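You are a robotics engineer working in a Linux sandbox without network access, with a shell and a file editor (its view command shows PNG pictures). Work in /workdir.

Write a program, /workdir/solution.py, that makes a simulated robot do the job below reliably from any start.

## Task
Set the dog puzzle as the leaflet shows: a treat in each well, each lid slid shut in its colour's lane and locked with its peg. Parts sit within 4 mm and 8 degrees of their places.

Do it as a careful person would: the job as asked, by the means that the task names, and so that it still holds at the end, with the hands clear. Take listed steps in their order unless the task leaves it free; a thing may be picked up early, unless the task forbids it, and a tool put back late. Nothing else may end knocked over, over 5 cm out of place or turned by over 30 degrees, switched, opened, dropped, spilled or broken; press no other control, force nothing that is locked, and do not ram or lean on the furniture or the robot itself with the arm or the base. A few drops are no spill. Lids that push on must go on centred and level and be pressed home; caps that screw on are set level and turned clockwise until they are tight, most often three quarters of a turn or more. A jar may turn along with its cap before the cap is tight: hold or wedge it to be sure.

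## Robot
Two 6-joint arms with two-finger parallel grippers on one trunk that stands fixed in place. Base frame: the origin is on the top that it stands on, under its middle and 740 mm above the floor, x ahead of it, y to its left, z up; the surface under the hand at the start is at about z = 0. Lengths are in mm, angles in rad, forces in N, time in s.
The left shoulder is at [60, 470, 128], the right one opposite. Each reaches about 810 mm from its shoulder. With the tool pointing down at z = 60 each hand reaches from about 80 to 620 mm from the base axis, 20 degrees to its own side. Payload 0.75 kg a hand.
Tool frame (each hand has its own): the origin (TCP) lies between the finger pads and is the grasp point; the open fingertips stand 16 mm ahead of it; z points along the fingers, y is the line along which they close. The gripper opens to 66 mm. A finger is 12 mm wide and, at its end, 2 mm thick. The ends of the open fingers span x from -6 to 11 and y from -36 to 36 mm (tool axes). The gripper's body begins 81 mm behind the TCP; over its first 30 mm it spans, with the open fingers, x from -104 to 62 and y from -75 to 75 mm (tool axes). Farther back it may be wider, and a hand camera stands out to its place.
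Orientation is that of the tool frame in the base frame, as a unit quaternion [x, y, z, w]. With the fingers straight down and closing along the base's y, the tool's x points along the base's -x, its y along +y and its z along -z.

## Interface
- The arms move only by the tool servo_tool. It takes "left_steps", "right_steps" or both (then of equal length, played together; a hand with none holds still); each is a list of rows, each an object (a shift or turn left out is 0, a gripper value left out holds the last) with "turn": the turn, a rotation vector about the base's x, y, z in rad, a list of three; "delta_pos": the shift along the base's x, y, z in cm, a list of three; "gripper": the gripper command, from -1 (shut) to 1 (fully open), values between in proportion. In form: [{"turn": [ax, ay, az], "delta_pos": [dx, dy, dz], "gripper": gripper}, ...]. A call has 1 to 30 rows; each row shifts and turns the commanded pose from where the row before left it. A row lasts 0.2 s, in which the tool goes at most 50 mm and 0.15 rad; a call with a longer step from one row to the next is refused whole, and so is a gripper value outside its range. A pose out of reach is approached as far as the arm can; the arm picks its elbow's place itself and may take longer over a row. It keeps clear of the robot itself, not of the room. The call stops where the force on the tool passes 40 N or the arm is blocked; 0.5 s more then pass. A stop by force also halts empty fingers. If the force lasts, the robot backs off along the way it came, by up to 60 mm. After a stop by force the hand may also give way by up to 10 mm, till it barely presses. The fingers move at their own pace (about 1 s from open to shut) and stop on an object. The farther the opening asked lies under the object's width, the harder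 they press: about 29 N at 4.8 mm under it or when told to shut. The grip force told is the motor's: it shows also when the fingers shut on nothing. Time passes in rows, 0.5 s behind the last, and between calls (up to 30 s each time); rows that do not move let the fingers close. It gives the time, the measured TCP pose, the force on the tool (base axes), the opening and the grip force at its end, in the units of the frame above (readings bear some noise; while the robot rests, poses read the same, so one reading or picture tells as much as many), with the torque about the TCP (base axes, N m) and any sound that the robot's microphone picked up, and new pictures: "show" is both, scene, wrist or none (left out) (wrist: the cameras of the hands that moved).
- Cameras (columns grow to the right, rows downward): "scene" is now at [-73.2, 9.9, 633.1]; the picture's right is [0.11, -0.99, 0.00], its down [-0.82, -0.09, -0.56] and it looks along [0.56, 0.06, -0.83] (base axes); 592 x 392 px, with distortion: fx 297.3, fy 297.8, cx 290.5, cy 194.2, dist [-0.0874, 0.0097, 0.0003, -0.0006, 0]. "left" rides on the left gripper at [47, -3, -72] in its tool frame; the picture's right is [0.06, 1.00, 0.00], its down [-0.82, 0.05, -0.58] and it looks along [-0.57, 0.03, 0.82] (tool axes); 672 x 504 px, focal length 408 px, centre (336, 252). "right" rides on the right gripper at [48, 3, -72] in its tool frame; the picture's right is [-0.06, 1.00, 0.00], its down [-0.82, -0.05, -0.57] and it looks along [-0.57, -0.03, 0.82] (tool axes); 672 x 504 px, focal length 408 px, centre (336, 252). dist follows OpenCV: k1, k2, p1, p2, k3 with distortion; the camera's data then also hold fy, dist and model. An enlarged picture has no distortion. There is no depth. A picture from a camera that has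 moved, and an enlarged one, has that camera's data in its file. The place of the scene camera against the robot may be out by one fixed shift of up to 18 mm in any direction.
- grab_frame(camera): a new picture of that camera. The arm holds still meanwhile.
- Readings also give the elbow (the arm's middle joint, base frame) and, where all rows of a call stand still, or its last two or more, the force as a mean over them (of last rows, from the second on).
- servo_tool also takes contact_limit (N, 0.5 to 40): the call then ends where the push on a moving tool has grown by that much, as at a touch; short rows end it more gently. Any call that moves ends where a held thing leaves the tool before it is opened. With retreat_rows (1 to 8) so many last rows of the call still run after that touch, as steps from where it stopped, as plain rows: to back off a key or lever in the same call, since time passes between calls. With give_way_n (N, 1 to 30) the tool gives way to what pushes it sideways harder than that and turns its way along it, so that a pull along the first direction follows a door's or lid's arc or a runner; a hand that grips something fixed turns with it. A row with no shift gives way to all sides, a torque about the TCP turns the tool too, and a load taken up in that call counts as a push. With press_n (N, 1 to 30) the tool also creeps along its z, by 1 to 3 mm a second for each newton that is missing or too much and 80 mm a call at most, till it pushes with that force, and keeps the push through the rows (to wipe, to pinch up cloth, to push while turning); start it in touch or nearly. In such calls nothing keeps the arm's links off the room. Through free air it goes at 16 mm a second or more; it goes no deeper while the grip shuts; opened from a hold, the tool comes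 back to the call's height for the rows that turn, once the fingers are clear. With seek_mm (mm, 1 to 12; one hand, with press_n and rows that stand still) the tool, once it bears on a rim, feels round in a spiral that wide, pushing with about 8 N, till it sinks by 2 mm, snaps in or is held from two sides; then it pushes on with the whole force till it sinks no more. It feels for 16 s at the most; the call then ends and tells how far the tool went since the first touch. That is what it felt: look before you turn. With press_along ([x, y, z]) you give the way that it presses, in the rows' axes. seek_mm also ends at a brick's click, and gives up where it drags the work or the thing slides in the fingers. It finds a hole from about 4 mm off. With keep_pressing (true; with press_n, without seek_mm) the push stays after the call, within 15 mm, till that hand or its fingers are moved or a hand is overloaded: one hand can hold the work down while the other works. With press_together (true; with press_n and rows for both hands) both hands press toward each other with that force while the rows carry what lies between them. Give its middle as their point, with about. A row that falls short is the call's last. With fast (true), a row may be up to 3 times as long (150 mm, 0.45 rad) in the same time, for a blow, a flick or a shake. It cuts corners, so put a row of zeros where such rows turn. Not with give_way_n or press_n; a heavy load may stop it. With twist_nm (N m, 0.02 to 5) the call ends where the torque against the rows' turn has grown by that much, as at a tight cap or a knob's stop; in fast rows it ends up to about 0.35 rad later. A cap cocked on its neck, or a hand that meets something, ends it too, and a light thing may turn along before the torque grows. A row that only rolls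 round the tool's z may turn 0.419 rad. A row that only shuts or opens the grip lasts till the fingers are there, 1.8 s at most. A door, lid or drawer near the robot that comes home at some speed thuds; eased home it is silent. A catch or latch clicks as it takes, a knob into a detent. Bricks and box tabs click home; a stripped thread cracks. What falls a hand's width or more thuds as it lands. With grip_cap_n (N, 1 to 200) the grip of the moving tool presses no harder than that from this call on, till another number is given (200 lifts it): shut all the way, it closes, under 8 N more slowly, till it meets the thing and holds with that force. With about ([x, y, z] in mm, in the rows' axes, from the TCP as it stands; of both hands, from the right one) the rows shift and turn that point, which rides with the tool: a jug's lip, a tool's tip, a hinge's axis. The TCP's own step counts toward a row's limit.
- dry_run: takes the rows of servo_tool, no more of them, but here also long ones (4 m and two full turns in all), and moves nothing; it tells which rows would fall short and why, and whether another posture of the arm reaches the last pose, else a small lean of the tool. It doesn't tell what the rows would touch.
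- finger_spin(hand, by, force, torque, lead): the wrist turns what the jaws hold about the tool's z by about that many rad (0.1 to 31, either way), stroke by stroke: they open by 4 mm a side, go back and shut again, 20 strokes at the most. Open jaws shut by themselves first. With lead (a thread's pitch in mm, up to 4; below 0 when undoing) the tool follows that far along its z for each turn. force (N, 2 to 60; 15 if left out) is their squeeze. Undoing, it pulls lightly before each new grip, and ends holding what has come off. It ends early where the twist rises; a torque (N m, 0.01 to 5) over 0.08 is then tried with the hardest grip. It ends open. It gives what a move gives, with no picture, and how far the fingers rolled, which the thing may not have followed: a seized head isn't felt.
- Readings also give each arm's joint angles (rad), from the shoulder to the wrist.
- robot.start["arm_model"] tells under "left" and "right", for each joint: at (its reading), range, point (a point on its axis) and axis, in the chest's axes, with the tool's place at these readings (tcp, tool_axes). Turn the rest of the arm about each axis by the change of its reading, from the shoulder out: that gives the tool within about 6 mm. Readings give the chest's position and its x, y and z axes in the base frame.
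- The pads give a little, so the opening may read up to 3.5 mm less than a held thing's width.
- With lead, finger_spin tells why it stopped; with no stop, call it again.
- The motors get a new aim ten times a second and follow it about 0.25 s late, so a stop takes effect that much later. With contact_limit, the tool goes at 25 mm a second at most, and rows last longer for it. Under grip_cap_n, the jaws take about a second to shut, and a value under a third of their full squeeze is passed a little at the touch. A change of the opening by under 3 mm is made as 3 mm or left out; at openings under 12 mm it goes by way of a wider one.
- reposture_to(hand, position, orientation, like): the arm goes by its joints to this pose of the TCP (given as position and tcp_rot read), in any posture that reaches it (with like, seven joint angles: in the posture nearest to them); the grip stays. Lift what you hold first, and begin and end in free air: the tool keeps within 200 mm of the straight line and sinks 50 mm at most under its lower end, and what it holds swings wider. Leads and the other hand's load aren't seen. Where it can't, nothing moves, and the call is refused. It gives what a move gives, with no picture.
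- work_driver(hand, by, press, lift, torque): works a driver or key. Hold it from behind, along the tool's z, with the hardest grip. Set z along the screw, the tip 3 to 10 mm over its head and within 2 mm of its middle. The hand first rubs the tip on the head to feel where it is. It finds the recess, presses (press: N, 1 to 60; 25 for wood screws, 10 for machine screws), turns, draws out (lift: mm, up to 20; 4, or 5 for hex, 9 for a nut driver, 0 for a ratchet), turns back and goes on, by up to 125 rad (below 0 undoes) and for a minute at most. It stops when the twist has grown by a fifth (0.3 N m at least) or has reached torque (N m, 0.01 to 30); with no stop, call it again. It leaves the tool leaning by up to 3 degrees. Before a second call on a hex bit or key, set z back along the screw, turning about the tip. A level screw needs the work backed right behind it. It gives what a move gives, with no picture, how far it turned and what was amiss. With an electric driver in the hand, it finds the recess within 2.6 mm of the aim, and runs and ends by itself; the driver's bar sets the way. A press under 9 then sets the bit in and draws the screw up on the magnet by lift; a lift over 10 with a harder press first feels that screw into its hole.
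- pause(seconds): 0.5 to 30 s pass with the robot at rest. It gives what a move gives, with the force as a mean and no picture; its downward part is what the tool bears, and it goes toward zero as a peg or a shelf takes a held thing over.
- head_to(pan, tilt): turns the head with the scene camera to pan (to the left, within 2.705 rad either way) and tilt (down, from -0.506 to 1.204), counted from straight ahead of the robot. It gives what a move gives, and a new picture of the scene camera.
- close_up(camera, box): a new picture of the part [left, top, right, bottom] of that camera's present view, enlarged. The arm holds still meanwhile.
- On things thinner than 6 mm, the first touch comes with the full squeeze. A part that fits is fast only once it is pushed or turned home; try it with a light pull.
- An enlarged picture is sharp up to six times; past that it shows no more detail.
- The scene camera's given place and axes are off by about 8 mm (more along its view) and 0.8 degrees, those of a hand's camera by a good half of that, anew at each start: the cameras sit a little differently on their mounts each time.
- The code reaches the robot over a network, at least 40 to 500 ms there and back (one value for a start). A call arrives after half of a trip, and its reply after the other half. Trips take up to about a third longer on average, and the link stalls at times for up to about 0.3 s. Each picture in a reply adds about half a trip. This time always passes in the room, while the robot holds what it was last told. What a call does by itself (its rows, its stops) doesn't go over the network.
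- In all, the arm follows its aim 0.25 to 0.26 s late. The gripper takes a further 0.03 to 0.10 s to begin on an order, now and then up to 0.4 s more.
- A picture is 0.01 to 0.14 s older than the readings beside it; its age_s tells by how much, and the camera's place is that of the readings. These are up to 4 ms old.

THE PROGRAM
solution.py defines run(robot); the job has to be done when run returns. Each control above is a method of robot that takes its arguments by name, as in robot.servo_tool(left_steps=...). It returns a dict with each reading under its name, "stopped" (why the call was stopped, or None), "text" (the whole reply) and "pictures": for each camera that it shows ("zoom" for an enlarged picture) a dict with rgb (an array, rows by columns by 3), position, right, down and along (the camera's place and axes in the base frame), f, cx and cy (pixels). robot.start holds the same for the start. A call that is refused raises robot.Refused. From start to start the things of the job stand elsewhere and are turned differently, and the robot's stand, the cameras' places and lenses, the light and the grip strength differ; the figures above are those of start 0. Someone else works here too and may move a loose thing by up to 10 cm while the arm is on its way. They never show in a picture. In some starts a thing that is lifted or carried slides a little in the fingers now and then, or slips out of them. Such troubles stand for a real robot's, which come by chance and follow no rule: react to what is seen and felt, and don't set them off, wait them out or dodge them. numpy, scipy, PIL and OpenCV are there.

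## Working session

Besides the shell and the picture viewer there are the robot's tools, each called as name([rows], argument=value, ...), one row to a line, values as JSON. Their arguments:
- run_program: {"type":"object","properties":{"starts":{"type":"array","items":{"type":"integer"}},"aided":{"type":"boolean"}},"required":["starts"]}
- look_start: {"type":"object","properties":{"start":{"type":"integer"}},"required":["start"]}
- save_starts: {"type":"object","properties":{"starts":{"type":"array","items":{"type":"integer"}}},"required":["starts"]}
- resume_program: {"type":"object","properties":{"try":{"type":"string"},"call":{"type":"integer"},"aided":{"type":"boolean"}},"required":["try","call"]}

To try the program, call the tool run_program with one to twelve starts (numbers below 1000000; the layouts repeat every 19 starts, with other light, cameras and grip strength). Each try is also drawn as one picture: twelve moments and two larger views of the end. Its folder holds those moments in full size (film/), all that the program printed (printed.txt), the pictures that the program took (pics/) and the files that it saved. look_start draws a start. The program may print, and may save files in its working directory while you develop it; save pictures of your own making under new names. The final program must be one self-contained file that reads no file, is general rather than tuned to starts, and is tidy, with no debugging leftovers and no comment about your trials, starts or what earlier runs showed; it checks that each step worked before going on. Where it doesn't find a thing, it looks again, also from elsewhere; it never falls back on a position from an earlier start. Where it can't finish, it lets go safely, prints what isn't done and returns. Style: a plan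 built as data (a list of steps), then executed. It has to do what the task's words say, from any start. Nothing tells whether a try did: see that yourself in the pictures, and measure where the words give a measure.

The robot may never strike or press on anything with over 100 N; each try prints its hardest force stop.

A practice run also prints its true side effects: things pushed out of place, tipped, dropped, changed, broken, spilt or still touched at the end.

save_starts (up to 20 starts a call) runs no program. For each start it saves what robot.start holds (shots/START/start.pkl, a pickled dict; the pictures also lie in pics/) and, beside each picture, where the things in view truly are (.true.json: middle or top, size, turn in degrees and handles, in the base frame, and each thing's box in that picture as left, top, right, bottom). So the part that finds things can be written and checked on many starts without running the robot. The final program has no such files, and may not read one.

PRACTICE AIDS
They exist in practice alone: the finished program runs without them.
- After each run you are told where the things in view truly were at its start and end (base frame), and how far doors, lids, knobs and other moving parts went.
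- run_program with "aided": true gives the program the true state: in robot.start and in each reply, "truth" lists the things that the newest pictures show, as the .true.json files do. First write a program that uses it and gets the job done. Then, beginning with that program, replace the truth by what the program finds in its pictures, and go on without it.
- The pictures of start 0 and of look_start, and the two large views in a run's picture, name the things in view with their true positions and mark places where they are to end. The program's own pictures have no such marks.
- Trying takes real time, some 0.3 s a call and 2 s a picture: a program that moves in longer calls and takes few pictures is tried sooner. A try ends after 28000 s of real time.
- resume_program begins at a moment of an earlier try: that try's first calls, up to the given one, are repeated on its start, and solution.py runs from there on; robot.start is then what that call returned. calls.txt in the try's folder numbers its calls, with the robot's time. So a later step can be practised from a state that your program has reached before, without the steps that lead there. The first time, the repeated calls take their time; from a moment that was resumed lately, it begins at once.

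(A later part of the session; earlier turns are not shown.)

```bash
cd /workdir; cat src/40_arm.py src/50_planner.py
```

```text
# ---------------------------------------------------------------- the arms

WIDE_OPEN = 66.0
PAD = np.array([2.5, 0.0, 12.0])            # where the fingers take hold, in the tool's frame
BACKLASH = np.array([0, 0.011, 0.009, 0, 0, 0])     # how far friction lets a joint trail its command


class Setback(Exception):
    """A step went wrong; it may be tried again after a fresh look."""


def finger_section(opening, side, back):
    """The corners of a finger, some way back from its tip: inner ones first."""
    inner, outer = opening / 2 + 0.097 * back, opening / 2 + 1.65 + 0.44 * back
    low, high = -1.65 - 0.35 * back, 8.4 + 0.2 * back
    return np.array([[x, side * y, 16.05 - back] for y in (inner, outer) for x in (low, high)])


def finger_pieces(opening):
    return [np.vstack([finger_section(opening, side, back) for back in (0, 72)]) for side in (1, -1)]


def fit_fingers(view, eye, opening):
    """Fits the fingers' silhouette, which tells how the camera sits on the hand."""
    points, tangents = [], []
    for side in (1, -1):
        tip, stem = finger_section(opening, side, 0), finger_section(opening, side, 30)
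        path = np.array([stem[3], tip[3], tip[1], tip[0], stem[0]])[::side]
        for start, end in zip(path, path[1:]):
            count = int(min(20, norm(end - start) + 1))
            points.append(np.linspace(start, end, count + 2)[1:-1])
            tangents.append(np.tile(unit(end - start), (count, 1)))
    outline = np.vstack(points), np.vstack(tangents), np.full(sum(map(len, points)), DARK)

    def rate(steps, inner, outer):
        return np.isin(classify(inner), (DARK, OTHER)) & (classify(outer) != DARK) & (steps.sum(2) > 0)

    prior = Prior(inverse(eye), spread(0.4 * DEG, 5.0, eye))
    return fit_edges(view, lambda *_: outline, lambda _: rate, prior.pose, prior, (45, 30, 20, 12, 7, 4, 3, 2))


def small_pose(vector):
    """The pose given by three turns in degrees and three shifts."""
    return from_vector(np.r_[vector[:3] * DEG, vector[3:]])


class Arm:
    """One arm with its gripper and camera. Poses are true ones unless they are called read."""

    def __init__(self, robot, side):
        self.robot, self.side, self.reply = robot, side, robot.start
        self.kinematics = Kinematics(robot.start["arm_model"][side], robot.start["chest position"])
        self.grey = grey_of(robot.start["pictures"][side])
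        self.eye = inverse(self.read) @ View(robot.start["pictures"][side], self.grey).read
        self.errors = np.zeros(18)          # of the joints' zeros, the arm's stand and its hand
        self.aim = self.read
        self.slack = np.zeros(6)
        self.mishaps = []                   # poses at which something went wrong
        self.home = shift(*self.kinematics.shoulder * [1, 0.96, 0] + [270, 0, 260]) @ tool_down(0)

    @property
    def read(self):
        pose = shift(*self.reply[f"{self.side}_position"])
        pose[:3, :3] = Rotation.from_quat(self.reply[f"{self.side}_tcp_rot"]).as_matrix()
        return pose

    @property
    def opening(self):
        return self.reply[f"{self.side}_gripper_width"]

    @property
    def pose(self):
        return self.true_pose(self.kinematics.joints(self.read), self.errors)

    @property
    def camera(self):
        return self.pose @ self.eye

    def true_pose(self, joints, errors):
        return small_pose(errors[6:12]) @ self.kinematics.tool(joints + errors[:6] * DEG) @ small_pose(errors[12:])

    def joints_for(self, pose):
        """The joint readings that put the tool at a true pose."""
        ideal = inverse(small_pose(self.errors[6:12])) @ pose @ inverse(small_pose(self.errors[12:]))
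        return self.kinematics.joints(ideal) - self.errors[:6] * DEG

    def look(self):
        view = View(self.robot.grab_frame(camera=self.side)["pictures"][self.side], self.grey)
        view.hide(finger_pieces(self.opening), inverse(self.eye), 4)
        return view

    def find_fingers(self):
        """Measures the camera's colour cast and its place on the hand; tells whether that worked."""
        picture = self.robot.grab_frame(camera=self.side)["pictures"][self.side]
        self.grey = grey_of(picture)
        fit = fit_fingers(View(picture, self.grey), self.eye, self.opening)
        if fit.share > 0.6:
            self.eye = inverse(fit.pose)
        return fit.share > 0.6

    def rows(self, path):
        """The rows that lead the command along a path of read poses."""
        steps = [difference(after, before) for before, after in zip([self.aim, *path], path)]
        counts = [int(max(norm(step[:3]) / 0.145, norm(step[3:]) / 45)) + 1 for step in steps]
        return [{"turn": (step[:3] / count).tolist(), "delta_pos": (step[3:] / count / 10).tolist()}
                for step, count in zip(steps, counts) for _ in range(count)]

    def play(self, path, opening=None, **options):
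        rows = self.rows(path)
        if opening is not None:
            rows[0]["gripper"] = float(np.clip(2 * opening / WIDE_OPEN - 1, -1, 1))
        for start in range(0, len(rows), 30):
            self.reply = self.robot.servo_tool(**{f"{self.side}_steps": rows[start:start + 30]}, **options)
            if self.reply["stopped"]:
                self.aim, self.slack = self.read, np.zeros(6)
                raise Setback(f"the {self.side} arm stopped: {self.reply['stopped']}")
        self.aim = path[-1]

    def reaches(self, stations):
        """Asks the robot itself whether it can go through these joint angles."""
        path = self.route(stations, 0.3)
        rows = [{"turn": step[:3].tolist(), "delta_pos": (step[3:] / 10).tolist()}
                for step in map(difference, path, [self.aim, *path])]
        try:
            return "would fall short" not in self.robot.dry_run(**{f"{self.side}_steps": rows[:30]})["text"]
        except self.robot.Refused:
            return False

    def route(self, stations, pace=0.06):
        """Read poses that lead through these joint angles, easing in and out and never sagging."""
        path, start = [], self.kinematics.joints(self.aim)
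        for end in stations:
            count = int(1.3 * (np.abs(end - start) * [1, 1, 0.7, 0.6, 0.6, 0.45]).max() / pace) + 2
            even = np.arange(count + 1) / count
            done = even - 0.6 * np.sin(2 * np.pi * even) / (2 * np.pi)
            poses = self.kinematics.tool(start + done[:, None] * (end - start))
            poses[:, 2, 3] = np.maximum(poses[:, 2, 3], np.interp(done, [0, 1], poses[[0, -1], 2, 3]))
            path, start = path + list(poses[1:]), end
        return path

    def follow(self, path, opening=None):
        joints = self.kinematics.joints(np.array([self.aim, *path]))
        self.play(path, opening)
        self.slack = BACKLASH * np.clip((joints[-1] - joints[-min(5, len(joints))]) / 0.02, -1, 1)

    def grip(self, opening, force=None):
        self.play([self.aim], opening, **({"grip_cap_n": force} if force else {}))

    def nudge(self, goal, tip, pace, opening=None):
        """Shifts the command by what the tip, a point of the tool, lacks of its goal.

        The big joints stick, so small sideways errors are taken out by leaning the wrist.
        """
        wrist = -self.kinematics.hand * Z
        aside = (transform(goal, wrist) - transform(self.pose, wrist)) * [1, 1, 0]
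        if norm(aside) < 7.5:
            lever, aside = goal[:3, :3] @ (tip - wrist), unit(aside) * min(norm(aside), 4.0)
            goal = about(transform(goal, tip), from_vector(np.r_[np.cross(lever, aside) / (lever @ lever), 0, 0, 0])) @ goal
        joints, now = self.joints_for(goal), self.kinematics.joints(self.read)
        if norm(transform(goal, wrist) - transform(self.pose, wrist)) > 6.0:
            slack = np.where(np.abs(joints - now) > 0.006, BACKLASH * np.sign(joints - now), self.slack)
            joints, self.slack = joints + slack - self.slack, slack
        step = difference(self.kinematics.tool(joints), self.read)
        count = int(max(norm(step[3:]) / pace, norm(step[:3]) / 0.05)) + 1
        self.play([moved(self.aim, step * (row + 1) / count) for row in range(count)], opening)

    def lack(self, goal, tip=PAD):
        return transform(goal, tip) - transform(self.pose, tip)

    def glide(self, goal, tip=PAD, way=-Z, stride=25.0, within=(1.0, 2.5), opening=None):
        """Goes along a line to the goal in strides, keeping the tip on that line.

        within holds the errors allowed across and along the line. It ends early where something
        bars the way, and takes the push off again. Gives what is left of the way.
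        """
        barred, spare, arrived = 0.0, 6, False
        for _ in range(40):
            lack = self.lack(goal, tip)
            ahead = lack @ way
            aside = lack - ahead * way
            arrived = abs(ahead) < within[1] + 1.5 * arrived
            spare -= arrived
            turned = norm(difference(goal, self.pose)[:3]) < 1.6 * DEG
            if arrived and opening is None and (spare < 0 or (turned and norm(aside * [1, 1, 0.3]) < within[0])):
                break
            advance = 0.0 if arrived else np.clip(ahead, -stride, min(stride, max(0.65 * ahead, 8.0)))
            self.nudge(shift(*(advance - ahead) * way) @ goal, tip, max(2.0, stride / 4), opening)
            opening = None
            gained = ahead - self.lack(goal, tip) @ way
            barred = barred + advance - gained if advance > 0 and gained < 0.3 * advance else 0.0
            if barred > 13.0:
                self.play([shift(*-barred * way) @ self.aim])
                return ahead - gained
        return self.lack(goal, tip) @ way

    def rise(self, height, opening=None):
        """Goes straight up by about that much."""
        if height > 3:
            self.nudge(shift(z=height) @ self.pose, PAD, 10.0, opening)


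@dataclass
class Sighting:
    """The board as a hand's camera saw it at some joint readings."""
    arm: Arm
    joints: np.ndarray
    fit: Fit

    def misfit(self, errors, board):
        """How far a guess of the arm's errors and the board's pose is off, in standard deviations."""
        camera = self.arm.true_pose(self.joints, errors) @ self.arm.eye
        covariance = (np.linalg.inv(self.fit.information + 1e-6 * np.eye(6))
                      + spread(0.12 * DEG, 0.4, inverse(self.fit.pose)))
        return np.linalg.solve(np.linalg.cholesky(covariance), to_vector(inverse(camera @ self.fit.pose) @ board))


def calibrate(arms, sightings, board):
    """The arms' errors and the level board that explain the sightings best, and the misfit that is left."""
    expected = np.r_[1.2, 1.2, 1.2, 4, 4, 4, 0.15, 0.15, 0.3, 1, 1, 0.7, 0.3, 0.3, 0.3, 0.5, 0.5, 0.5]
    expected = np.r_[np.tile(expected, len(arms)), 15, 15, 1.5]

    def unpack(values):
        return dict(zip(arms, values[:-3].reshape(-1, 18))), board @ shift(*values[-3:-1]) @ turn(2, values[-1] * DEG)

    def misfits(values):
        errors, pose = unpack(values)
        return np.concatenate([sighting.misfit(errors[sighting.arm], pose) for sighting in sightings] + [values / expected])

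    start = np.r_[np.concatenate([arm.errors for arm in arms]), 0, 0, 0]
    result = least_squares(misfits, start, x_scale=expected, ftol=1e-4)
    return *unpack(result.x), 2 * result.cost


# ---------------------------------------------------------------- planning

CLEAR_Z = 80.0              # a hand and its load travel at least this high over the table
LONGEST_SPAN = 588.0        # from shoulder to wrist
LEANS = np.arange(-60, 61, 10) * DEG
GRIP_HEIGHT = {"treat": 12.0, "lid": 17.0, "peg": 40.0}
FACES = np.array([[np.cos(yaw) * np.cos(rise), np.sin(yaw) * np.cos(rise), np.sin(rise)]
                  for yaw, rise in grid(np.arange(8) * 45, [0, 29]) * DEG] + [Z, -Z])
# Balls (x, y, z, radius) that cover the gripper's body, its cameras and the wrist, in the tool's frame.
HAND_BALLS = np.array([[0, y, -100, 27] for y in (-54, -27, 0, 27, 54)]
                      + [[-45, 0, -105, 28], [-80, -10, -106, 28], [-80, 10, -106, 28], [44, 0, -82, 21],
                         [0, 0, -140, 45], [0, 0, -190, 42]], float)


def solid(corners, pose, margin):
    """The faces (normal, offset) of a convex body round the corners, grown by a margin."""
    normals = FACES @ pose[:3, :3].T
    return np.c_[normals, (transform(pose, corners) @ normals.T).max(0) + margin]


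def hand_balls(opening):
    balls = [HAND_BALLS]
    for side in (1, -1):
        for back in (0, 4, 8, 12, 16, 21, 27, 35, 46, 60):
            corners = finger_section(opening, side, back)
            points = corners if back < 20 else np.vstack([corners, corners[2:].mean(0)])
            balls.append(np.c_[points, np.full(len(points), 0.04 * back)])
    return np.vstack(balls)


def clearances(tools, balls, solids):
    """For each tool pose, the least distance of balls that ride on the tool from the table and from each solid."""
    centres = transform(tools, balls[:, :3])
    gaps = np.full(tools.shape[:-2] + (len(solids) + 1,), np.inf)
    gaps[..., -1] = (centres[..., 2] - balls[:, 3]).min(-1)
    for index, faces in enumerate(solids):
        near = (tools[..., :3, 3] @ faces[:, :3].T - faces[:, 3]).max(-1) < 240
        gaps[near, index] = ((centres[near] @ faces[:, :3].T - faces[:, 3]).max(-1) - balls[:, 3]).min(-1)
    return gaps


def posture_cost(arm, tools, leeway=0.0):
    """Grows as the arm nears the end of its reach or of a joint's range; infinite beyond."""
    kinematics = arm.kinematics
    joints = arm.joints_for(tools)
    span = np.maximum(kinematics.span(tools), kinematics.span(kinematics.tool(joints)))
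    room = np.minimum(joints - kinematics.limits[:, 0], kinematics.limits[:, 1] - joints).min(-1)
    room = np.minimum(room - 0.2, joints[..., 4] - 0.3)
    cost = (np.maximum(span - 545, 0) / 25) ** 2 + np.exp(-np.maximum(room, 0) / 0.1) + np.abs(joints[..., 3])
    return np.where((span < LONGEST_SPAN + 2 * leeway) & (room > -0.04 * leeway), cost, np.inf)


def lean_of(tools):
    return np.arccos(np.clip(-tools[..., 2, 2], -1, 1))


def mishap_cost(arm, tools):
    """Makes a new try differ from those that went wrong."""
    return sum(2.0 * (norm(tools[..., :2, 3] - pose[:2, 3]) < 50) * ((tools[..., :3, :3] * pose[:3, :3]).sum((-1, -2)) > 2.8)
               for pose in arm.mishaps)


def work_cost(arm, tools, lift, opening, solids, leeway=0.0):
    """What it costs to come straight down to each tool pose from lift above it; leeway eats into the margins."""
    cost = posture_cost(arm, tools, leeway) + posture_cost(arm, shift(z=lift) @ tools, leeway)
    cost += 4 * lean_of(tools) ** 2 + mishap_cost(arm, tools)
    usable = np.isfinite(cost)
    gaps = np.min([clearances(shift(z=z) @ tools[usable], hand_balls(opening), solids) for z in (0, lift / 3, lift)], 0)
    cost[usable] += np.where(gaps > -leeway, 3 * np.exp(-np.maximum(gaps, -leeway) / 3), np.inf).sum(-1)
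    return cost


def blindness(arm, tools, board):
    """Grows as less of the board lies in the open upper part of the hand's picture."""
    points = transform(inverse(tools @ arm.eye) @ board, BOARD.points[::6])
    seen = (np.abs(points[..., 0]) < 0.8 * points[..., 2]) & (np.abs(points[..., 1] + 0.28 * points[..., 2]) < 0.32 * points[..., 2])
    return 3 * np.exp(-seen.mean(-1) / 0.1)


def holds(height):
    """The tool's poses in a part's frame, by yaw and lean, with the pads on its axis at a height."""
    yaws = np.arange(YAWS) * 2 * np.pi / YAWS
    return shift(z=height) @ tool_down(yaws[:, None], LEANS) @ shift(*-PAD)


def grip_width(shape, hold):
    """The part's width between the fingers."""
    return np.ptp(hold[..., :3, 1] @ shape.pieces[-1].T, axis=-1)


def lift_over(pose):
    """How far a part at this pose, or a hand that takes it, rises to travel."""
    return max(CLEAR_Z - pose[2, 3], 45.0)


def on_flats(shape):
    """Which holds close on an upright part's narrowest side."""
    widths = grip_width(shape, holds(GRIP_HEIGHT[shape.kind]))
    return widths < widths.min() + 0.3


def hold_costs(arm, shape, pose, solids, spare, leeway=0.0):
    """The cost of each hold on a part at pose, with the fingers wider than the part by spare."""
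    options = holds(GRIP_HEIGHT[shape.kind])
    tools, widths = pose @ options, grip_width(shape, options)
    usable = (np.abs(tools[..., 2, 1]) < 0.2) & (lean_of(tools) < 65 * DEG)
    costs = np.full(widths.shape, np.inf)
    if usable.any():
        width = widths.min() if tilt(pose) < 45 * DEG else widths[usable].max()
        costs[usable] = work_cost(arm, tools[usable], lift_over(pose), width + spare, solids, leeway)
    return costs


def by_heading(costs):
    """The costs of the holds on an upright part, for each heading that it may be turned to."""
    return np.array([np.roll(costs, -spin, 0) for spin in range(YAWS)])


@dataclass
class Grasp:
    """A way to take a part: with which arm, by which of its ends and with which hold."""
    cost: float
    arm: Arm
    end: np.ndarray
    hold: np.ndarray


@dataclass
class Stage:
    """A bare place on the table, where a part can be stood and taken anew."""
    pose: np.ndarray
    holds: dict             # by arm, the cost of each heading and hold
    onward: np.ndarray      # by heading, the cost of taking the part from there to its seat


def viewpoints(arm, spots, distance, solids, margin):
    """Tool poses from which the hand's camera looks at one of the spots."""
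    leans = np.array([-20, -5, 10, 25]) * DEG
    turns = tool_down(np.arange(YAWS)[:, None] * 2 * np.pi / YAWS, leans).reshape(-1, 4, 4)
    focus = transform(arm.eye, distance * unit(np.array([0, -0.15, 1])))
    tools = np.concatenate([shift(*spot) @ turns @ shift(*-focus) for spot in spots])
    tools = tools[posture_cost(arm, tools) < 2.5]
    return tools[clearances(tools, hand_balls(WIDE_OPEN), solids).min(-1) > margin]


def far_apart(arm, tools, count):
    """Some of the tool poses, each as unlike those before it in posture as can be."""
    joints = arm.joints_for(tools) * [2, 2, 1.5, 1.5, 1.5, 0.6]
    chosen = [norm(joints - joints.mean(0)).argmin()]
    while len(chosen) < min(count, len(tools)):
        chosen.append(norm(joints[:, None] - joints[chosen]).min(1).argmax())
    return tools[chosen]


def find_route(arm, goal, balls, solids):
    """Joint angles that lead to the goal: directly if that is free, else by way of the arm drawn in."""
    kinematics = arm.kinematics
    start, end = kinematics.joints(arm.aim), arm.joints_for(goal)
    drawn = kinematics.joints(shift(*kinematics.shoulder + [290, 0, 80]) @ tool_down(0))
    leave, arrive = (np.r_[joints[0], drawn[1:5], joints[5]] for joints in (start, end))
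    options = []
    for stations in ([end], [arrive, end], [leave, end], [leave, arrive, end]):
        tools = arm.true_pose(kinematics.joints(np.array([arm.aim, *arm.route(stations)])), arm.errors)
        gaps = clearances(tools, balls, solids).min(-1)
        options.append((min(gaps.min() - min(gaps[0], gaps[-1], 12.0), -2.0), stations))
    return max(options, key=first)[1]
```

```bash
cd /workdir; cat src/60_world.py
```

```text
# ---------------------------------------------------------------- what is where

HEAD_POSES = [(0.08, 1.06), (0.7, 1.05), (-0.6, 1.05), (0.08, 0.85)]
SEAT_SPREAD = {"treat": spread([0.01, 0.01, 0.1], [4, 4, 0.3]), "lid": spread([0.03, 0.03, 0.05], [2, 5, 1.0]),
               "peg": spread([0.02, 0.02, 0.05], [1, 1, 5], shift(z=DECK_Z - FLOOR_Z))}


@dataclass(eq=False)
class Part:
    """A part is loose at a pose, set at a seat in the board's frame, held, or not found."""
    shape: Shape
    pose: np.ndarray = None
    seat: np.ndarray = None
    arm: Arm = None
    hold: np.ndarray = None     # the pose of the tool that holds it, in the part's frame
    troubles: int = 0           # how often no way to take it was found


class World:
    """What the cameras have shown of the table, and the moves that keep clear of it."""

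    def __init__(self, robot):
        self.robot = robot
        self.arms = [Arm(robot, side) for side in ("left", "right")]
        self.parts = [Part(shape) for shape in [TREAT] * 4 + [*LIDS.values(), *PEGS.values()]]
        self.grey = grey_of(robot.start["pictures"]["scene"])
        self.head_error = np.eye(4)
        self.board = self.leaflet = self.dish = None
        self.decoys = []            # places where a closer look did not find what the scene camera had suggested

    def pose_of(self, part):
        return part.pose if part.seat is None else self.board @ part.seat

    def load(self):
        return next((part for part in self.parts if part.arm), None)

    def floor(self, point):
        """The height of what a loose part would rest on at a point."""
        return DECK_Z + 4 if (np.abs(transform(inverse(self.board), point)[:2]) < BOARD_HALF).all() else 0.0

    def solids(self, but=None):
        """All that a hand has to keep clear of."""
        solids = [solid(prism(disc(radius), 0, top, (0, 0)), np.eye(4), 12) for radius, top in ((54, 32), (38, 115), (21, 700))]
        solids += [solid(prism(disc(radius), 0, top, (0, 0)), shift(*arm.kinematics.shoulder[:2]), 5)
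                   for arm in self.arms for radius, top in ((110, 20), (72, 185))]
        if self.leaflet is not None:
            solids.append(solid(LEAFLET, self.leaflet, 14))
        if self.board is not None:
            solids.append(solid(np.minimum(BOARD_CORNERS, [np.inf, np.inf, DECK_Z - 4]), self.board, 2))
            solids += [solid(grid(*box.T), self.board, 1) for box in BOARD.boxes]
        for part in self.parts:
            if part is not but and self.pose_of(part) is not None:
                solids += [solid(piece, self.pose_of(part), 6 if part.seat is None else 2) for piece in part.shape.pieces]
        return solids

    # moves

    def route(self, arm, goal):
        balls, load = hand_balls(WIDE_OPEN), self.load()
        if load and load.arm is arm:
            balls = np.vstack([balls, np.pad(transform(inverse(load.hold), load.shape.corners[::3]), ((0, 0), (0, 1)))])
        return find_route(arm, goal, balls, self.solids())

    def travel(self, arm, goal, opening=None):
        """Takes a hand to a pose in free air, with the other one out of the way."""
        self.park(but=arm)
        arm.follow(arm.route(self.route(arm, goal)), opening)

    def park(self, but=None):
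        """Takes the hands out of the way; one that holds a part stays low."""
        for arm in self.arms:
            home = shift(z=-125 * any(part.arm is arm for part in self.parts)) @ arm.home
            if arm is not but and norm(arm.lack(home)) > 45:
                arm.follow(arm.route(self.route(arm, home)))

    # the scene camera

    def scene(self, head_pose):
        self.park()
        view = View(self.robot.head_to(pan=head_pose[0], tilt=head_pose[1])["pictures"]["scene"], self.grey)
        return view, view.read @ self.head_error

    def enlarged(self, view, camera, points):
        pixels = view.project(transform(inverse(camera), points))
        box = np.r_[np.maximum(pixels.min(0) - 14, 0), np.minimum(pixels.max(0) + 14, view.size)]
        return View(self.robot.close_up(camera="scene", box=box.astype(int).tolist())["pictures"]["zoom"], self.grey)

    def sight_board(self, uncertainty):
        """Finds board and leaflet with the scene camera; gives the camera's read pose and the board's pose before it."""
        for head_pose in HEAD_POSES:
            view, camera = self.scene(head_pose)
            leaflet = spot_leaflet(view, camera)
            if leaflet is not None:
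                self.leaflet = leaflet
                view.hide([LEAFLET], inverse(camera) @ leaflet, 1)
            rough = spot_board(view, camera)
            if rough is None:
                continue
            zoom, fits = self.enlarged(view, camera, transform(rough, BOARD_CORNERS)), []
            for pose in inverse(camera) @ rough @ turn(2, np.array([0, np.pi])):
                prior = Prior(pose, spread([uncertainty * DEG] * 2 + [0.1], [30, 30, 15 * uncertainty]))
                fits.append(fit_board(zoom, prior, pose @ turn(2, np.arange(-8, 9, 2) * DEG), 60))
            fit = max(fits, key=lambda fit: fit.matched)
            if fit.share > 0.3:
                return view.read, fit.pose
        raise Setback("the board is not in sight")

    def find_board(self):
        read, seen = self.sight_board(0.3)
        self.board = levelled(read @ self.head_error @ seen, 0)

    def hide_known(self, view, camera, but=None):
        """Masks the leaflet and the parts whose places are known."""
        sight = inverse(camera)
        if self.leaflet is not None:
            view.hide([LEAFLET], sight @ self.leaflet, 0)
        for part in self.parts:
            if part is not but and self.pose_of(part) is not None:
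                view.hide(part.shape.pieces, sight @ self.pose_of(part), 1 + int(view.focal / 150))

    def doubt(self, shape, pose):
        return sum(0.3 for other, place in self.decoys if other is shape and norm(pose[:2, 3] - place) < 25)

    def spot(self, view, camera, missing, tumbled):
        """Gives the missing parts the best of the patches of their colours."""
        self.hide_known(view, camera)
        for colour in sorted({part.shape.colour for part in missing}):
            while wanted := {part.shape: part for part in missing if part.pose is None and part.shape.colour == colour}:
                options = [(score - self.doubt(shape, pose), pose, part) for shape, part in wanted.items()
                           for score, pose in spot_parts(view, camera, shape, self.floor, tumbled)]
                score, pose, part = max(options, key=first, default=(0, None, None))
                if score < 0.3:
                    break
                part.pose = pose
                view.hide(part.shape.pieces, inverse(camera) @ pose, 1 + int(view.focal / 150))

    def find_parts(self, tumbled):
        """Looks for all loose parts with the scene camera, turning the head for those that it misses."""
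        loose = [part for part in self.parts if part.seat is None and not part.arm]
        for part in loose:
            part.pose = None
        for head_pose in HEAD_POSES:
            if missing := [part for part in loose if part.pose is None]:
                self.spot(*self.scene(head_pose), missing, tumbled)
                tumbled = True
        treats = [part.pose for part in loose if part.shape is TREAT and part.pose is not None]
        if self.dish is None and treats:
            self.dish = np.mean(treats, 0)[:2, 3]

    # the hands' cameras

    def aim_at(self, spot, distance):
        """Takes the hand that suits best to where its camera looks down on a spot; gives that arm, or None."""
        options = []
        for arm in self.arms:
            tools = viewpoints(arm, [spot], distance, self.solids(), 20)
            way = np.abs(arm.joints_for(tools) - arm.joints_for(arm.pose)).max(-1, initial=0)
            costs = posture_cost(arm, tools) + mishap_cost(arm, tools) + 6 * (tools @ arm.eye)[:, 2, 2] + way
            options += [(cost, arm, tool) for cost, tool in zip(costs, tools)]
        _, arm, tool = min(options, key=first, default=(0, None, None))
        if arm:
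            self.travel(arm, tool, WIDE_OPEN)
        return arm

    def search(self, part):
        """Looks for a part from nearer by: over the board first, then all over the table."""
        spots = [transform(self.board, [x, 0, DECK_Z]) for x in (-75, 75)]
        spots += sorted(grid([40, 220, 400, 560], np.arange(-540, 541, 180), [0]), key=lambda spot: norm(spot - spots[0]))
        for spot in spots:
            if arm := self.aim_at(spot, 260):
                self.spot(arm.look(), arm.camera, [part], True)
            if part.pose is not None:
                return
        raise Setback(f"the {part.shape} is nowhere to be seen")

    def inspect(self, part):
        """Takes a close look at a part on the board."""
        spot = transform(self.pose_of(part), part.shape.middle)
        if arm := self.aim_at(spot, 185):
            self.watch_part(arm, part, 100 if part.shape.kind == "lid" else 40)

    def sight_from(self, arm, tool):
        """The board as a hand that may not be calibrated yet sees it from a pose; None if it does not."""
        self.travel(arm, tool, WIDE_OPEN)
        view, camera = arm.look(), arm.camera
        focus = view.on_level(camera, view.centre - [0, 60], DECK_Z)
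        poses = [inverse(camera) @ about(focus, turn(2, yaw * DEG) @ shift(z=z)) @ self.board
                 for yaw, z in grid(np.arange(-15, 16, 3), [-10, 10])]
        expected = inverse(camera) @ self.board
        fit = fit_board(view, Prior(expected, spread(0.1, 20, inverse(expected))), poses, 100)
        return Sighting(arm, arm.kinematics.joints(arm.read), fit) if fit.matched > 130 and fit.share > 0.5 else None

    def calibrate_arms(self):
        """Learns each arm's errors from several views of the board, and the scene camera's from the same board."""
        read, seen = self.sight_board(1.0)
        self.board = board = levelled(read @ seen, 0)
        self.head_error = inverse(read) @ board @ inverse(seen)
        sightings, misfit = [], 0.0
        for arm in self.arms:
            spots = transform(board, [[x, 0, DECK_Z] for x in (-70, 0, 70)])
            own = []
            for tool in far_apart(arm, viewpoints(arm, spots, 240, self.solids(), 40), 7):
                sighting = self.sight_from(arm, tool)
                errors, pose, worse = calibrate(self.arms, sightings + own + [sighting], board) if sighting else (0, 0, np.inf)
                if worse < misfit + 45:
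                    own, misfit, self.board = own + [sighting], worse, pose
                    for each in self.arms:
                        each.errors = errors[each]
                if len(own) == 4:
                    break
            if len(own) < 3:
                raise Setback(f"the {arm.side} hand's views of the board do not agree")
            sightings += own
        read, again = self.sight_board(1.0)
        if norm(difference(levelled(read @ self.head_error @ again, 0), board) * [150, 150, 150, 1, 1, 0]) > 6:
            raise Setback("the board was moved while the arms were measured against it")
        self.head_error = inverse(read) @ self.board @ inverse(again)

    def watch_board(self, arm, view, near):
        """Refits the board in a hand's picture, most exactly about a point of it."""
        sight, bare = inverse(arm.camera), view.hidden.copy()
        for part in self.parts:
            pose = arm.pose @ inverse(part.hold) if part.arm else self.pose_of(part)
            if pose is not None:
                view.hide(part.shape.pieces, sight @ pose, 4)
        expected = sight @ levelled(self.board, 0)
        covariance = spread([0.003, 0.003, 0.03], [6, 6, 1.5], shift(*near))
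        fit, *rivals = (fit_edges(view, BOARD.outline, board_rater, pose, Prior(pose, covariance), (14, 10, 7, 4, 3, 2))
                        for pose in expected @ shift(np.array([0, -75, 75])))
        if fit.share < 0.4 or fit.matched < 40 or fit.matched < max(rival.matched for rival in rivals):
            raise Setback("the board is not where it was")
        self.board, view.board, view.hidden = arm.camera @ fit.pose, fit.pose, bare

    def watch_load(self, part, view):
        """Refits the held part, which may have slid or swung between the fingers."""
        expected, pads = inverse(part.hold @ part.arm.eye), part.hold @ shift(*PAD)
        spin = 3 if 2 < part.shape.symmetry < YAWS else 8
        covariance = spread(np.array([1.5, 7, 1.5]) * DEG, [3, 0.6, 3], pads) + spread([0, 0, spin * DEG], 0)
        fit = fit_part(view, part.shape, [expected], covariance)
        if fit.share < 0.75:
            slides = [pads @ shift(x, 0, z) @ turn(1, swing * DEG) @ inverse(pads)
                      for x, z, swing in grid([-4, 0, 4], [-3, 1, 6], [-15, 0, 15])]
            fit = fit_part(view, part.shape, [fit.pose] + [expected @ slide for slide in slides], covariance)
        if fit.share > 0.35:
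            part.hold = inverse(part.arm.eye @ fit.pose)

    def watch_part(self, arm, part, within):
        """Refits a part that is not held; it is looked for that far around its last place."""
        view, camera, shape, last = arm.look(), arm.camera, part.shape, self.pose_of(part)
        near = transform(last, shape.middle)
        on_board, fits = self.floor(near) > 0, []
        if on_board:
            self.watch_board(arm, view, transform(inverse(self.board), near))
        self.hide_known(view, camera, but=part)
        seats = shape.seats[norm((self.board @ shape.seats)[:, :2, 3] - near[:2]) < within]
        if on_board and len(seats):
            fits.append(fit_part(view, shape, view.board @ seats, SEAT_SPREAD[shape.kind]))
        if not (fits and fits[0].share > 0.55 and fits[0].matched > 20):
            spotted = spot_parts(view, camera, shape, self.floor, True, near, within)[:2]
            turns, shifts = ([0.15, 0.15, 0.2], [10, 10, 5]) if on_board else ([0.005, 0.005, 0.2], [10, 10, 3])
            fits += [fit_part(view, shape, [inverse(camera) @ pose],
                              spread(turns, shifts, inverse(pose) @ shift(*transform(pose, shape.middle))))
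                     for pose in [last] + [pose for score, pose in spotted if score > 0.3]]
        fit = max(fits, key=lambda fit: fit.share * (fit.matched > 20))
        part.pose, part.seat = camera @ fit.pose, None
        if fit.share < 0.5 or fit.matched <= 20:
            self.decoys.append((shape, last[:2, 3]))
            part.pose = None
            raise Setback(f"the {shape} is not where it was")
```

```bash
cd /workdir; cat src/70_job.py; cat dev/show.sh dev/replay.py dev/sub.py dev/logs.py dev/ovl.py
```

```text
# ---------------------------------------------------------------- the job

GRIP_FORCE = {"treat": 5.0, "lid": 200.0, "peg": 200.0}
TRIES = 9
DIRECT_COST = 6.0           # above this, standing a part aside and taking it anew is considered


@dataclass(eq=False)
class Step:
    """One line of the plan: a part is to end at a place in a lane, given in the board's frame."""
    text: str
    action: str
    shape: Shape
    lane: int
    y: float
    z: float
    release_z: float = DECK_Z       # where the fingers let it go
    rim_z: float = DECK_Z           # the height from which on it is hemmed in
    aim: float = 0.7                # how exactly it has to be over its place before it goes down
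    leeway_x: float = 3.0           # how far off it may end across the lane
    leeway_y: tuple = (-3.0, 3.0)   # and along it

    @property
    def place(self):
        return shift(LANE_X[self.lane], self.y, self.z)

    def met_by(self, shape, seat):
        if shape is not self.shape or seat is None:
            return False
        x, y, z = seat[:3, 3] - self.place[:3, 3]
        spin = wrap(heading(seat) * shape.symmetry) / shape.symmetry
        return (abs(x) < self.leeway_x and self.leeway_y[0] < y < self.leeway_y[1] and abs(z) < 3.5
                and tilt(seat) < 5 * DEG and abs(spin) < 7.6 * DEG)


def make_plan():
    """The leaflet's order: all treats, then all lids, then all pegs."""
    plan = [Step(f"put a treat into the {name} lane's well", "set_part", TREAT, lane, WELL_Y, FLOOR_Z,
                 release_z=DECK_Z - 7, aim=1.2, leeway_x=8.0, leeway_y=(-8.0, 8.0))
            for lane, name in COLOUR_NAMES.items()]
    for lane, name in COLOUR_NAMES.items():
        plan += [Step(f"lay the {name} lid into its lane", "set_part", LIDS[lane], lane, LID_LAID_Y, DECK_Z,
                      rim_z=RAIL_Z, leeway_y=(-25.0, 75.0)),
                 Step(f"slide the {name} lid shut", "slide_lid", LIDS[lane], lane, LID_SHUT_Y, DECK_Z)]
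    return plan + [Step(f"lock the {name} lid with its peg", "set_part", PEGS[lane], lane, HOLE_Y, FLOOR_Z,
                        release_z=FLOOR_Z + 1) for lane, name in COLOUR_NAMES.items()]


def nearest_equal(shape, pose):
    """Of the motions that leave a part looking the same, the one nearest to a pose."""
    spins = turn(2, np.linspace(0, 2 * np.pi, 720 if shape.symmetry == YAWS else shape.symmetry, endpoint=False))
    spins = np.concatenate([end @ spins for end in shape.ends])
    return spins[np.einsum("nij,ij->n", spins[:, :3, :3], pose[:3, :3]).argmax()]


class Job(World):
    """Carries out the steps of a plan."""

    def __init__(self, robot, plan):
        super().__init__(robot)
        self.plan = plan

    def prepare(self):
        self.park()
        for arm in self.arms:
            for yaw in (0.5, -0.5, 1.0):
                if arm.find_fingers():
                    break
                self.travel(arm, arm.home @ turn(2, yaw))
        for _ in range(4):
            try:
                self.calibrate_arms()
                return self.find_parts(tumbled=False)
            except Setback as setback:
                print(f"Starting the measurements again: {setback}.")
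                for arm in self.arms:
                    arm.errors = np.zeros(18)
                self.head_error = np.eye(4)
        raise Setback("the arms could not be measured against the board")

    def done(self, step):
        return any(step.met_by(part.shape, part.seat) for part in self.parts)

    def ready(self, step):
        """Whether a step is open and the steps before it in its lane are done."""
        earlier = self.plan[:self.plan.index(step)]
        return not self.done(step) and all(self.done(other) for other in earlier if other.lane == step.lane)

    def settle(self, part):
        """Counts a part that was just seen as set if it is where a step wants it; tells whether it is."""
        seat = inverse(self.board) @ self.pose_of(part)
        if any(step.met_by(part.shape, seat) for step in self.plan):
            part.pose, part.seat = None, seat
        return part.seat is not None

    def execute(self):
        """Always takes the first step that is ready, and ends with a look at all that was set."""
        tries, reviewed = dict.fromkeys(self.plan, 0), False
        while True:
            step = next((step for step in self.plan if self.ready(step) and tries[step] < TRIES), None)
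            if step:
                tries[step] += 1
                self.attempt(step.text, getattr(self, step.action), step)
            elif reviewed:
                return
            reviewed = not step
            if not step or (tries[step] % 4 == 0 and not self.done(step)):
                self.review()

    def attempt(self, text, action, *arguments):
        try:
            action(*arguments)
        except Setback as setback:
            print(f"While trying to {text}: {setback}.")
            for arm in self.arms:
                arm.mishaps.append(arm.pose)
            self.recover()

    def recover(self):
        """Lifts the hands clear, notes a lost load and looks over the table afresh."""
        for _ in range(3):
            try:
                if load := self.load():
                    load.arm.grip(0)
                    if load.arm.opening < load.shape.width - 7:
                        load.arm = None
                for arm in self.arms:
                    below = transform(arm.pose, PAD)[2] - (45 if load and load.arm is arm else 5)
                    arm.rise(CLEAR_Z - below)
                self.find_board()
                if not self.load():
                    self.find_parts(tumbled=True)
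                return
            except Setback as setback:
                print(f"While looking again: {setback}.")

    def review(self):
        """Checks that the lids and pegs that were set are still in their places."""
        self.empty_hands()
        for part in sorted(self.parts, key=lambda part: part.shape.colour):
            if part.seat is not None and part.shape is not TREAT and not self.load():
                self.attempt(f"check the {part.shape}", self.check, part)

    def check(self, part):
        self.inspect(part)
        return self.settle(part)

    def empty_hands(self):
        for _ in range(3):
            if part := self.load():
                self.attempt(f"put the {part.shape} down", self.stand_aside, part)

    # choosing

    def allowed(self, arm, tool, lift):
        """Near its own body, the robot has the last word on what it can reach."""
        if min(norm(tool[:2, 3]), norm(tool[:2, 3] - arm.kinematics.shoulder[:2])) > 230:
            return True
        return arm.reaches(self.route(arm, shift(z=lift) @ tool) + [arm.joints_for(tool)])

    def release_pose(self, step):
        return self.board @ shift(LANE_X[step.lane], step.y, step.release_z)

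    def care_cost(self, arm, tools):
        """Setting a part into the board takes an upright hand and a good view."""
        return 6 * lean_of(tools) ** 2 + blindness(arm, shift(z=15) @ tools, self.board)

    def seat_costs(self, step, solids):
        """By arm, the cost of setting a step's part with each hold."""
        shape, pose = step.shape, self.release_pose(step)
        return {arm: by_heading(hold_costs(arm, shape, pose, solids, 6)
                                + self.care_cost(arm, pose @ holds(GRIP_HEIGHT[shape.kind])))[::YAWS // shape.symmetry].min(0)
                for arm in self.arms}

    def stages(self, part, step, giver):
        """Bare places that suit both the giving arm and the one that is to set the part."""
        solids = self.solids(but=part)
        seats = self.seat_costs(step, solids)
        taker = min(self.arms, key=lambda arm: seats[arm].min())
        spots = grid(np.arange(100, 521, 30), np.arange(-420, 421, 30), [0.0])
        gaps = np.min([(spots @ faces[:, :3].T - faces[:, 3])[:, :16:2].max(1) for faces in solids], 0)
        if self.dish is not None:
            gaps = np.minimum(gaps, norm(spots[:, :2] - self.dish) - 95)
        costs = sum((norm(spots[:, :2] - arm.kinematics.shoulder[:2]) - 400) ** 2 / 100 for arm in (giver, taker))
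        costs += 0.3 * norm(spots - self.release_pose(step)[:3, 3]) - 4 * np.minimum(gaps, 75)
        room = norm(part.shape.corners[:, :2]).max() + 12
        chosen = []
        for spot in spots[gaps > room][np.argsort(costs[gaps > room])]:
            if len(chosen) < 10 and all(norm(spot - other) > 45 for other in chosen):
                chosen.append(spot)
        stages = []
        for spot in chosen:
            tables = {arm: by_heading(hold_costs(arm, part.shape, shift(*spot), solids, 14)) for arm in self.arms}
            onward = np.min([(tables[arm] + seats[arm])[:, on_flats(part.shape)].min(1) for arm in self.arms], 0)
            stages.append(Stage(shift(*spot), tables, onward + 2))
        return stages

    def plan_pick(self, part, step):
        """The best way to take a loose part to its seat or to a place where it can be taken anew."""
        solids, shape, upright = self.solids(but=part), part.shape, tilt(part.pose) < 45 * DEG
        options, picks = holds(GRIP_HEIGHT[shape.kind]), []
        for arm in self.arms:
            for end in shape.ends[:1 if upright else 2]:
                costs = hold_costs(arm, shape, part.pose @ end, solids, 14, 2.0 * min(part.troubles, 2))
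                costs[~on_flats(shape) & upright] = np.inf
                picks.append((costs + 0.8 * (norm(arm.lack(arm.home)) < 45), arm, end))

        def grasps(onward):
            totals = [(costs + onward[arm], arm, end) for costs, arm, end in picks]
            best = [Grasp(costs.flat[index], arm, end, options.reshape(-1, 4, 4)[index])
                    for costs, arm, end in totals for index in np.argsort(costs, axis=None)[:12]]
            return sorted((grasp for grasp in best if np.isfinite(grasp.cost)), key=lambda grasp: grasp.cost)

        onward = self.seat_costs(step, solids)
        if not any(grasp.cost < DIRECT_COST + 1 for grasp in grasps(onward)):
            for stage in self.stages(part, step, min(picks, key=lambda pick: pick[0].min())[1]):
                onward = {arm: np.minimum(onward[arm], (stage.holds[arm] + stage.onward[:, None, None]).min(0))
                          for arm in self.arms}
        for grasp in grasps(onward):
            if self.allowed(grasp.arm, part.pose @ grasp.end @ grasp.hold, lift_over(part.pose)):
                part.pose = part.pose @ grasp.end
                return grasp.arm, grasp.hold
        part.troubles += 1
        raise Setback(f"no hand can take the {shape} where it lies")

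    def choose_part(self, step):
        """The part for a step; of the treats, the handiest loose one."""
        parts = [part for part in self.parts if part.shape is step.shape and part.seat is None]
        if not parts:
            raise Setback(f"no {step.shape} is left")
        part = min(parts, key=lambda part: 300 * part.troubles + (
            1000 if part.pose is None else norm(part.pose[:3, 3] - self.board[:3, 3])))
        if part.pose is None:
            self.search(part)
        return part

    # handling

    def set_part(self, step):
        part = self.load()
        if part and part.shape is not step.shape:
            return self.stand_aside(part)
        if not part:
            part = self.choose_part(step)
            if self.floor(transform(part.pose, part.shape.middle)) > 0 and self.check(part):
                return
            self.pick(part, step)
        goals = self.release_pose(step) @ turn(2, np.arange(step.shape.symmetry) * 2 * np.pi / step.shape.symmetry)
        costs = self.costs_as_held(part, goals) + self.care_cost(part.arm, goals @ part.hold)
        if costs.min() < DIRECT_COST or costs.min() < self.best_stage(part, step)[0]:
            self.insert(part, step, inverse(self.board) @ goals[costs.argmin()])
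        else:
            self.stand_aside(part)

    def costs_as_held(self, part, goals):
        return work_cost(part.arm, goals @ part.hold, lift_over(goals[0]), part.arm.opening + 7, self.solids(but=part), 2.0)

    def best_stage(self, part, step):
        """The cost and pose of the best place to stand the held part on its way to a step's seat."""
        options = [(np.inf, None)]
        for stage in self.stages(part, step, part.arm):
            poses = stage.pose @ turn(2, np.arange(YAWS) * 2 * np.pi / YAWS)
            options += zip(self.costs_as_held(part, poses) + np.minimum(stage.onward, 99), poses)
        return min(options, key=first)

    def pick(self, part, step):
        arm, hold = self.plan_pick(part, step)
        for _ in range(4):
            looker, hover = arm, shift(z=lift_over(part.pose)) @ part.pose @ hold
            self.travel(arm, hover, WIDE_OPEN)
            self.watch_part(arm, part, 45 if part.shape is TREAT else 130)
            arm, hold = self.plan_pick(part, step)
            change = difference(shift(z=lift_over(part.pose)) @ part.pose @ hold, hover)
            if arm is looker and norm(change[:3]) < 25 * DEG and norm(change[3:]) < 30:
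                break
        width, grasp = grip_width(part.shape, hold), part.pose @ hold
        above = transform(part.pose, part.shape.corners)[:, 2].max() + 14 - transform(grasp, PAD)[2]
        self.travel(arm, shift(z=lift_over(part.pose)) @ grasp)
        arm.glide(shift(z=above) @ grasp, within=(3.0, 5.0), opening=width + 14)
        before = part.pose
        self.watch_part(arm, part, 20)
        change = inverse(before) @ part.pose
        if norm(transform(change, part.shape.middle) - part.shape.middle) > 12:
            raise Setback(f"the {part.shape} has moved")
        part.pose = part.pose @ nearest_equal(part.shape, inverse(change))
        grasp = part.pose @ hold
        arm.glide(shift(z=above - 4) @ grasp, within=(2.0, 6.0))
        if arm.glide(grasp, stride=10.0, within=(1.0, 2.0)) > 5:
            raise Setback(f"the fingers do not get down round the {part.shape}")
        arm.grip(0, GRIP_FORCE[part.shape.kind])
        if not part.shape.width - 6 < arm.opening < width + 3:
            arm.grip(width + 14)
            raise Setback(f"the fingers did not close on the {part.shape}")
        hold = inverse(part.pose) @ arm.pose
        part.hold = hold @ shift(y=transform(inverse(hold), GRIP_HEIGHT[part.shape.kind] * Z)[1])
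        lift, part.arm, part.pose = lift_over(part.pose), arm, None
        arm.rise(lift)
        self.watch_load(part, arm.look())

    def let_go(self, part, pose):
        arm = part.arm
        part.arm, part.pose = None, pose
        arm.grip(arm.opening + 7)
        arm.rise(25)
        arm.rise(25, WIDE_OPEN)

    def insert(self, part, step, seat):
        """Lowers the held part into the board, looking at both on the way, and lets it go there."""
        arm, depth, lift = part.arm, step.rim_z - step.release_z, lift_over(seat)

        def lower(height, **options):
            return arm.glide(self.board @ shift(z=height) @ seat @ part.hold, inverse(part.hold)[:3, 3], **options)

        def watch():
            view = arm.look()
            self.watch_load(part, view)
            self.watch_board(arm, view, seat[:3, 3])
            if np.isinf(self.costs_as_held(part, self.board @ seat[None])[0]):
                raise Setback(f"the {part.shape} cannot be set the way it is held now")

        self.travel(arm, self.board @ shift(z=lift) @ seat @ part.hold)
        watch()
        lower(lift - 5, within=(6.0, 12.0))
        lower(max(depth + 9, LIP_Z + 5 - step.release_z), within=(1.5, 3.0))
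        watch()
        lower(depth + 4, stride=8.0, within=(step.aim, 2.0))
        entered = max(depth - 7, 0)
        if lower(entered, stride=4.0, within=(np.inf, 1.5)) > 3.5:
            raise Setback(f"the {part.shape} does not go in")
        if entered:
            left = (arm.pose @ inverse(part.hold) - self.board @ seat)[2, 3]
            arm.glide(shift(z=-left) @ arm.pose, stride=8.0, within=(np.inf, 1.5))
        self.let_go(part, self.board @ shift(z=step.z - step.release_z) @ seat)
        self.watch_part(arm, part, 30)
        if not self.settle(part):
            raise Setback(f"the {part.shape} does not sit right")

    def stand_aside(self, part):
        """Stands the held part on the table, where a hand can take it in a way that suits its seat."""
        steps = [step for step in self.plan if step.shape is part.shape]
        arm, (cost, pose) = part.arm, self.best_stage(part, min(steps, key=self.done))
        if np.isinf(cost):
            raise Setback(f"there is no room to put the {part.shape} down")
        self.travel(arm, shift(z=lift_over(pose)) @ pose @ part.hold)
        self.watch_load(part, arm.look())
        tip = inverse(part.hold)[:3, 3]
        arm.glide(shift(z=10) @ pose @ part.hold, tip, within=(4.0, 4.0))
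        arm.glide(shift(z=-2) @ pose @ part.hold, tip, stride=5.0, within=(np.inf, 2.0))
        self.let_go(part, pose)
        arm.rise(CLEAR_Z + 5 - transform(arm.pose, PAD)[2])

    def slide_lid(self, step):
        """Pushes the lid home by its knob, between open fingers, so that it stays flat in its lane."""
        self.empty_hands()
        lid = next(part for part in self.parts if part.shape is step.shape)
        opening, options = 2 * KNOB_RADIUS + 14, []
        cages = holds(22.0)[np.abs(holds(22.0)[..., 1, 1]) > 0.85]
        pushes = cages @ shift(y=np.sign(cages[:, 1, 1]) * 7)

        def in_lane(y):
            return self.board @ shift(LANE_X[step.lane], y, DECK_Z)

        for arm in self.arms:
            costs = sum(work_cost(arm, in_lane(y) @ pushes, 30, opening, self.solids(but=lid))
                        for y in (lid.seat[1, 3] - 7, LID_SHUT_Y + 3))
            turning = np.abs(arm.joints_for(in_lane(step.y) @ cages) - arm.joints_for(arm.pose)).max(-1)
            costs += 0.5 * turning + 8 * (1 - np.abs(cages[:, 1, 1]))
            costs += 2 * blindness(arm, shift(z=40) @ in_lane(step.y) @ cages, self.board)
            options.append((costs.min(), arm, costs.argmin()))
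        cost, arm, index = min(options, key=first)
        if np.isinf(cost) or self.load():
            raise Setback("no hand can get behind its knob")
        self.travel(arm, shift(z=35) @ in_lane(lid.seat[1, 3]) @ cages[index], WIDE_OPEN)
        self.watch_part(arm, lid, 30)
        if not self.settle(lid):
            raise Setback("it does not lie in its lane")
        start = in_lane(lid.seat[1, 3]) @ cages[index]
        arm.glide(shift(z=20) @ start, within=(3.0, 5.0), opening=opening)
        if arm.glide(start, stride=10.0, within=(2.0, 2.5)) > 6:
            raise Setback("the fingers do not get down round its knob")
        along = self.board[:3, 1]
        arm.glide(in_lane(LID_SHUT_Y - 8) @ pushes[index], way=along, stride=12.0, within=(2.0, 3.0))
        arm.glide(in_lane(LID_SHUT_Y + 1.5) @ pushes[index], way=along, stride=4.0, within=(np.inf, 2.0))
        lid.seat = shift(LANE_X[step.lane], transform(inverse(self.board), (arm.pose @ inverse(pushes[index]))[:3, 3])[1], DECK_Z)
        arm.grip(opening + 8)
        arm.rise(25)
        arm.rise(20, WIDE_OPEN)
        self.watch_part(arm, lid, 100)
        self.settle(lid)

    def finish(self):
        """Leaves the hands empty and clear."""
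        self.empty_hands()
        self.park()


def run(robot):
    job = Job(robot, make_plan())
    for phase in ((job.prepare, job.execute), (job.finish,)):
        try:
            for action in phase:
                action()
        except (Setback, robot.Refused) as trouble:
            print(f"Giving up: {trouble}.")
    left = [step.text for step in job.plan if not job.done(step)]
    print("Not done: " + "; ".join(left) + "." if left else "The puzzle is set.")
#!/bin/bash
# show.sh RUN [brief|mid|full] : condensed trace
d=$(ls -d /workdir/runs/$1* | tail -1)
case ${2:-brief} in
 brief) grep -E "STEP|SETBACK|CRASH|Error|seat|ROUTE|stand_aside|review|search|hookerr|dry.*short|File" $d/dbg.txt | sed -E 's/STEP (put a treat into the|lay the|slide the|lock the) ([a-z]+).*/\1 \2/; s/put a treat into the/TREAT/; s/lay the/LAY/; s/slide the/SLIDE/; s/lock the/PEG/; s/ +/ /g';;
 mid) grep -vE "found|fit_board|leaflet|glide|every row| cal [1-7] " $d/dbg.txt | sed -E 's/ +/ /g';;
 full) sed -E 's/ +/ /g' $d/dbg.txt;;
esac
# replays a logged run through the current code, as far as the pictures go (for vision tests)
from lib import *
import re
def setup(run):
    L=load(run)
    class R: start=dict(L[0][2],pictures={c:picture(p) for c,p in L[0][2]['pictures'].items()})
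    w=World(R)
    for arm,n in zip(w.arms,(3,4)):
        p=pic(L,n); arm.grey=grey_of(p); f=fit_fingers(View(p,arm.grey),arm.eye,66); arm.eye=inverse(f.pose)
    return L,w
def view_at(L,w,n):
    arm=w.arms[L[n][1]['camera']=='right']; arm.reply=reading(L,n); v=View(pic(L,n),arm.grey); v.hide(finger_pieces(arm.opening),inverse(arm.eye),4)
    return arm,v
def sub(f,a,b,n=1):
    f='/workdir/'+f
    s=open(f).read(); assert s.count(a)>=1,(f,a); open(f,'w').write(s.replace(a,b) if n==0 else s.replace(a,b,n))
def between(f,a,z,b):
    """replace from start of a up to (not including) z"""
    f='/workdir/'+f
    s=open(f).read(); i=s.index(a); j=s.index(z,i+1) if z else len(s); open(f,'w').write(s[:i]+b+s[j:])
import pickle,cv2,glob,os,numpy as np
def rundir(pat): return sorted(glob.glob(f'/workdir/runs/{pat}*'))[-1]
def load(pat,decode=False):
    d=rundir(pat); L=pickle.load(open(d+'/log.pkl','rb'))
    files=sorted(glob.glob(d+'/pics/*.png'),key=lambda f:int(os.path.basename(f).split('_')[0]))
    for n,k,o in L:
        if o:
            for c,p in o['pictures'].items():
                f=next((f for f in files if f.endswith('_'+c+'.png')),None)
                if f: files.remove(f)
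                p['file']=f
                if decode: p['rgb']=picture(p)['rgb']
    return L
def picture(p): return dict(p,rgb=cv2.imread(p['file'])[...,::-1].copy())
def pic(L,n):
    while not L[n][2]['pictures']: n-=1
    return picture(list(L[n][2]['pictures'].values())[0])
def reading(L,n):
    while 'left_position' not in L[n][2]: n-=1
    return L[n][2]
# ovl.py run cols scale n1 n2 ... -> m.png of overlays (or raw pictures)
import sys,pickle,glob,cv2
from mont import mont
from logs import *
O=pickle.load(open(rundir(sys.argv[1])+'/ov.pkl','rb'));L=None;ims=[]
for a in sys.argv[4:]:
    n=int(a.rstrip('r'))
    if n in O and not a.endswith('r'): ims.append(cv2.imdecode(O[n],1)[...,::-1].copy())
    else:
        L=L or load(sys.argv[1]); ims.append(pic(L,n)['rgb'])
mont(ims,'/workdir/dev/m.png',int(sys.argv[2]),float(sys.argv[3]))
```

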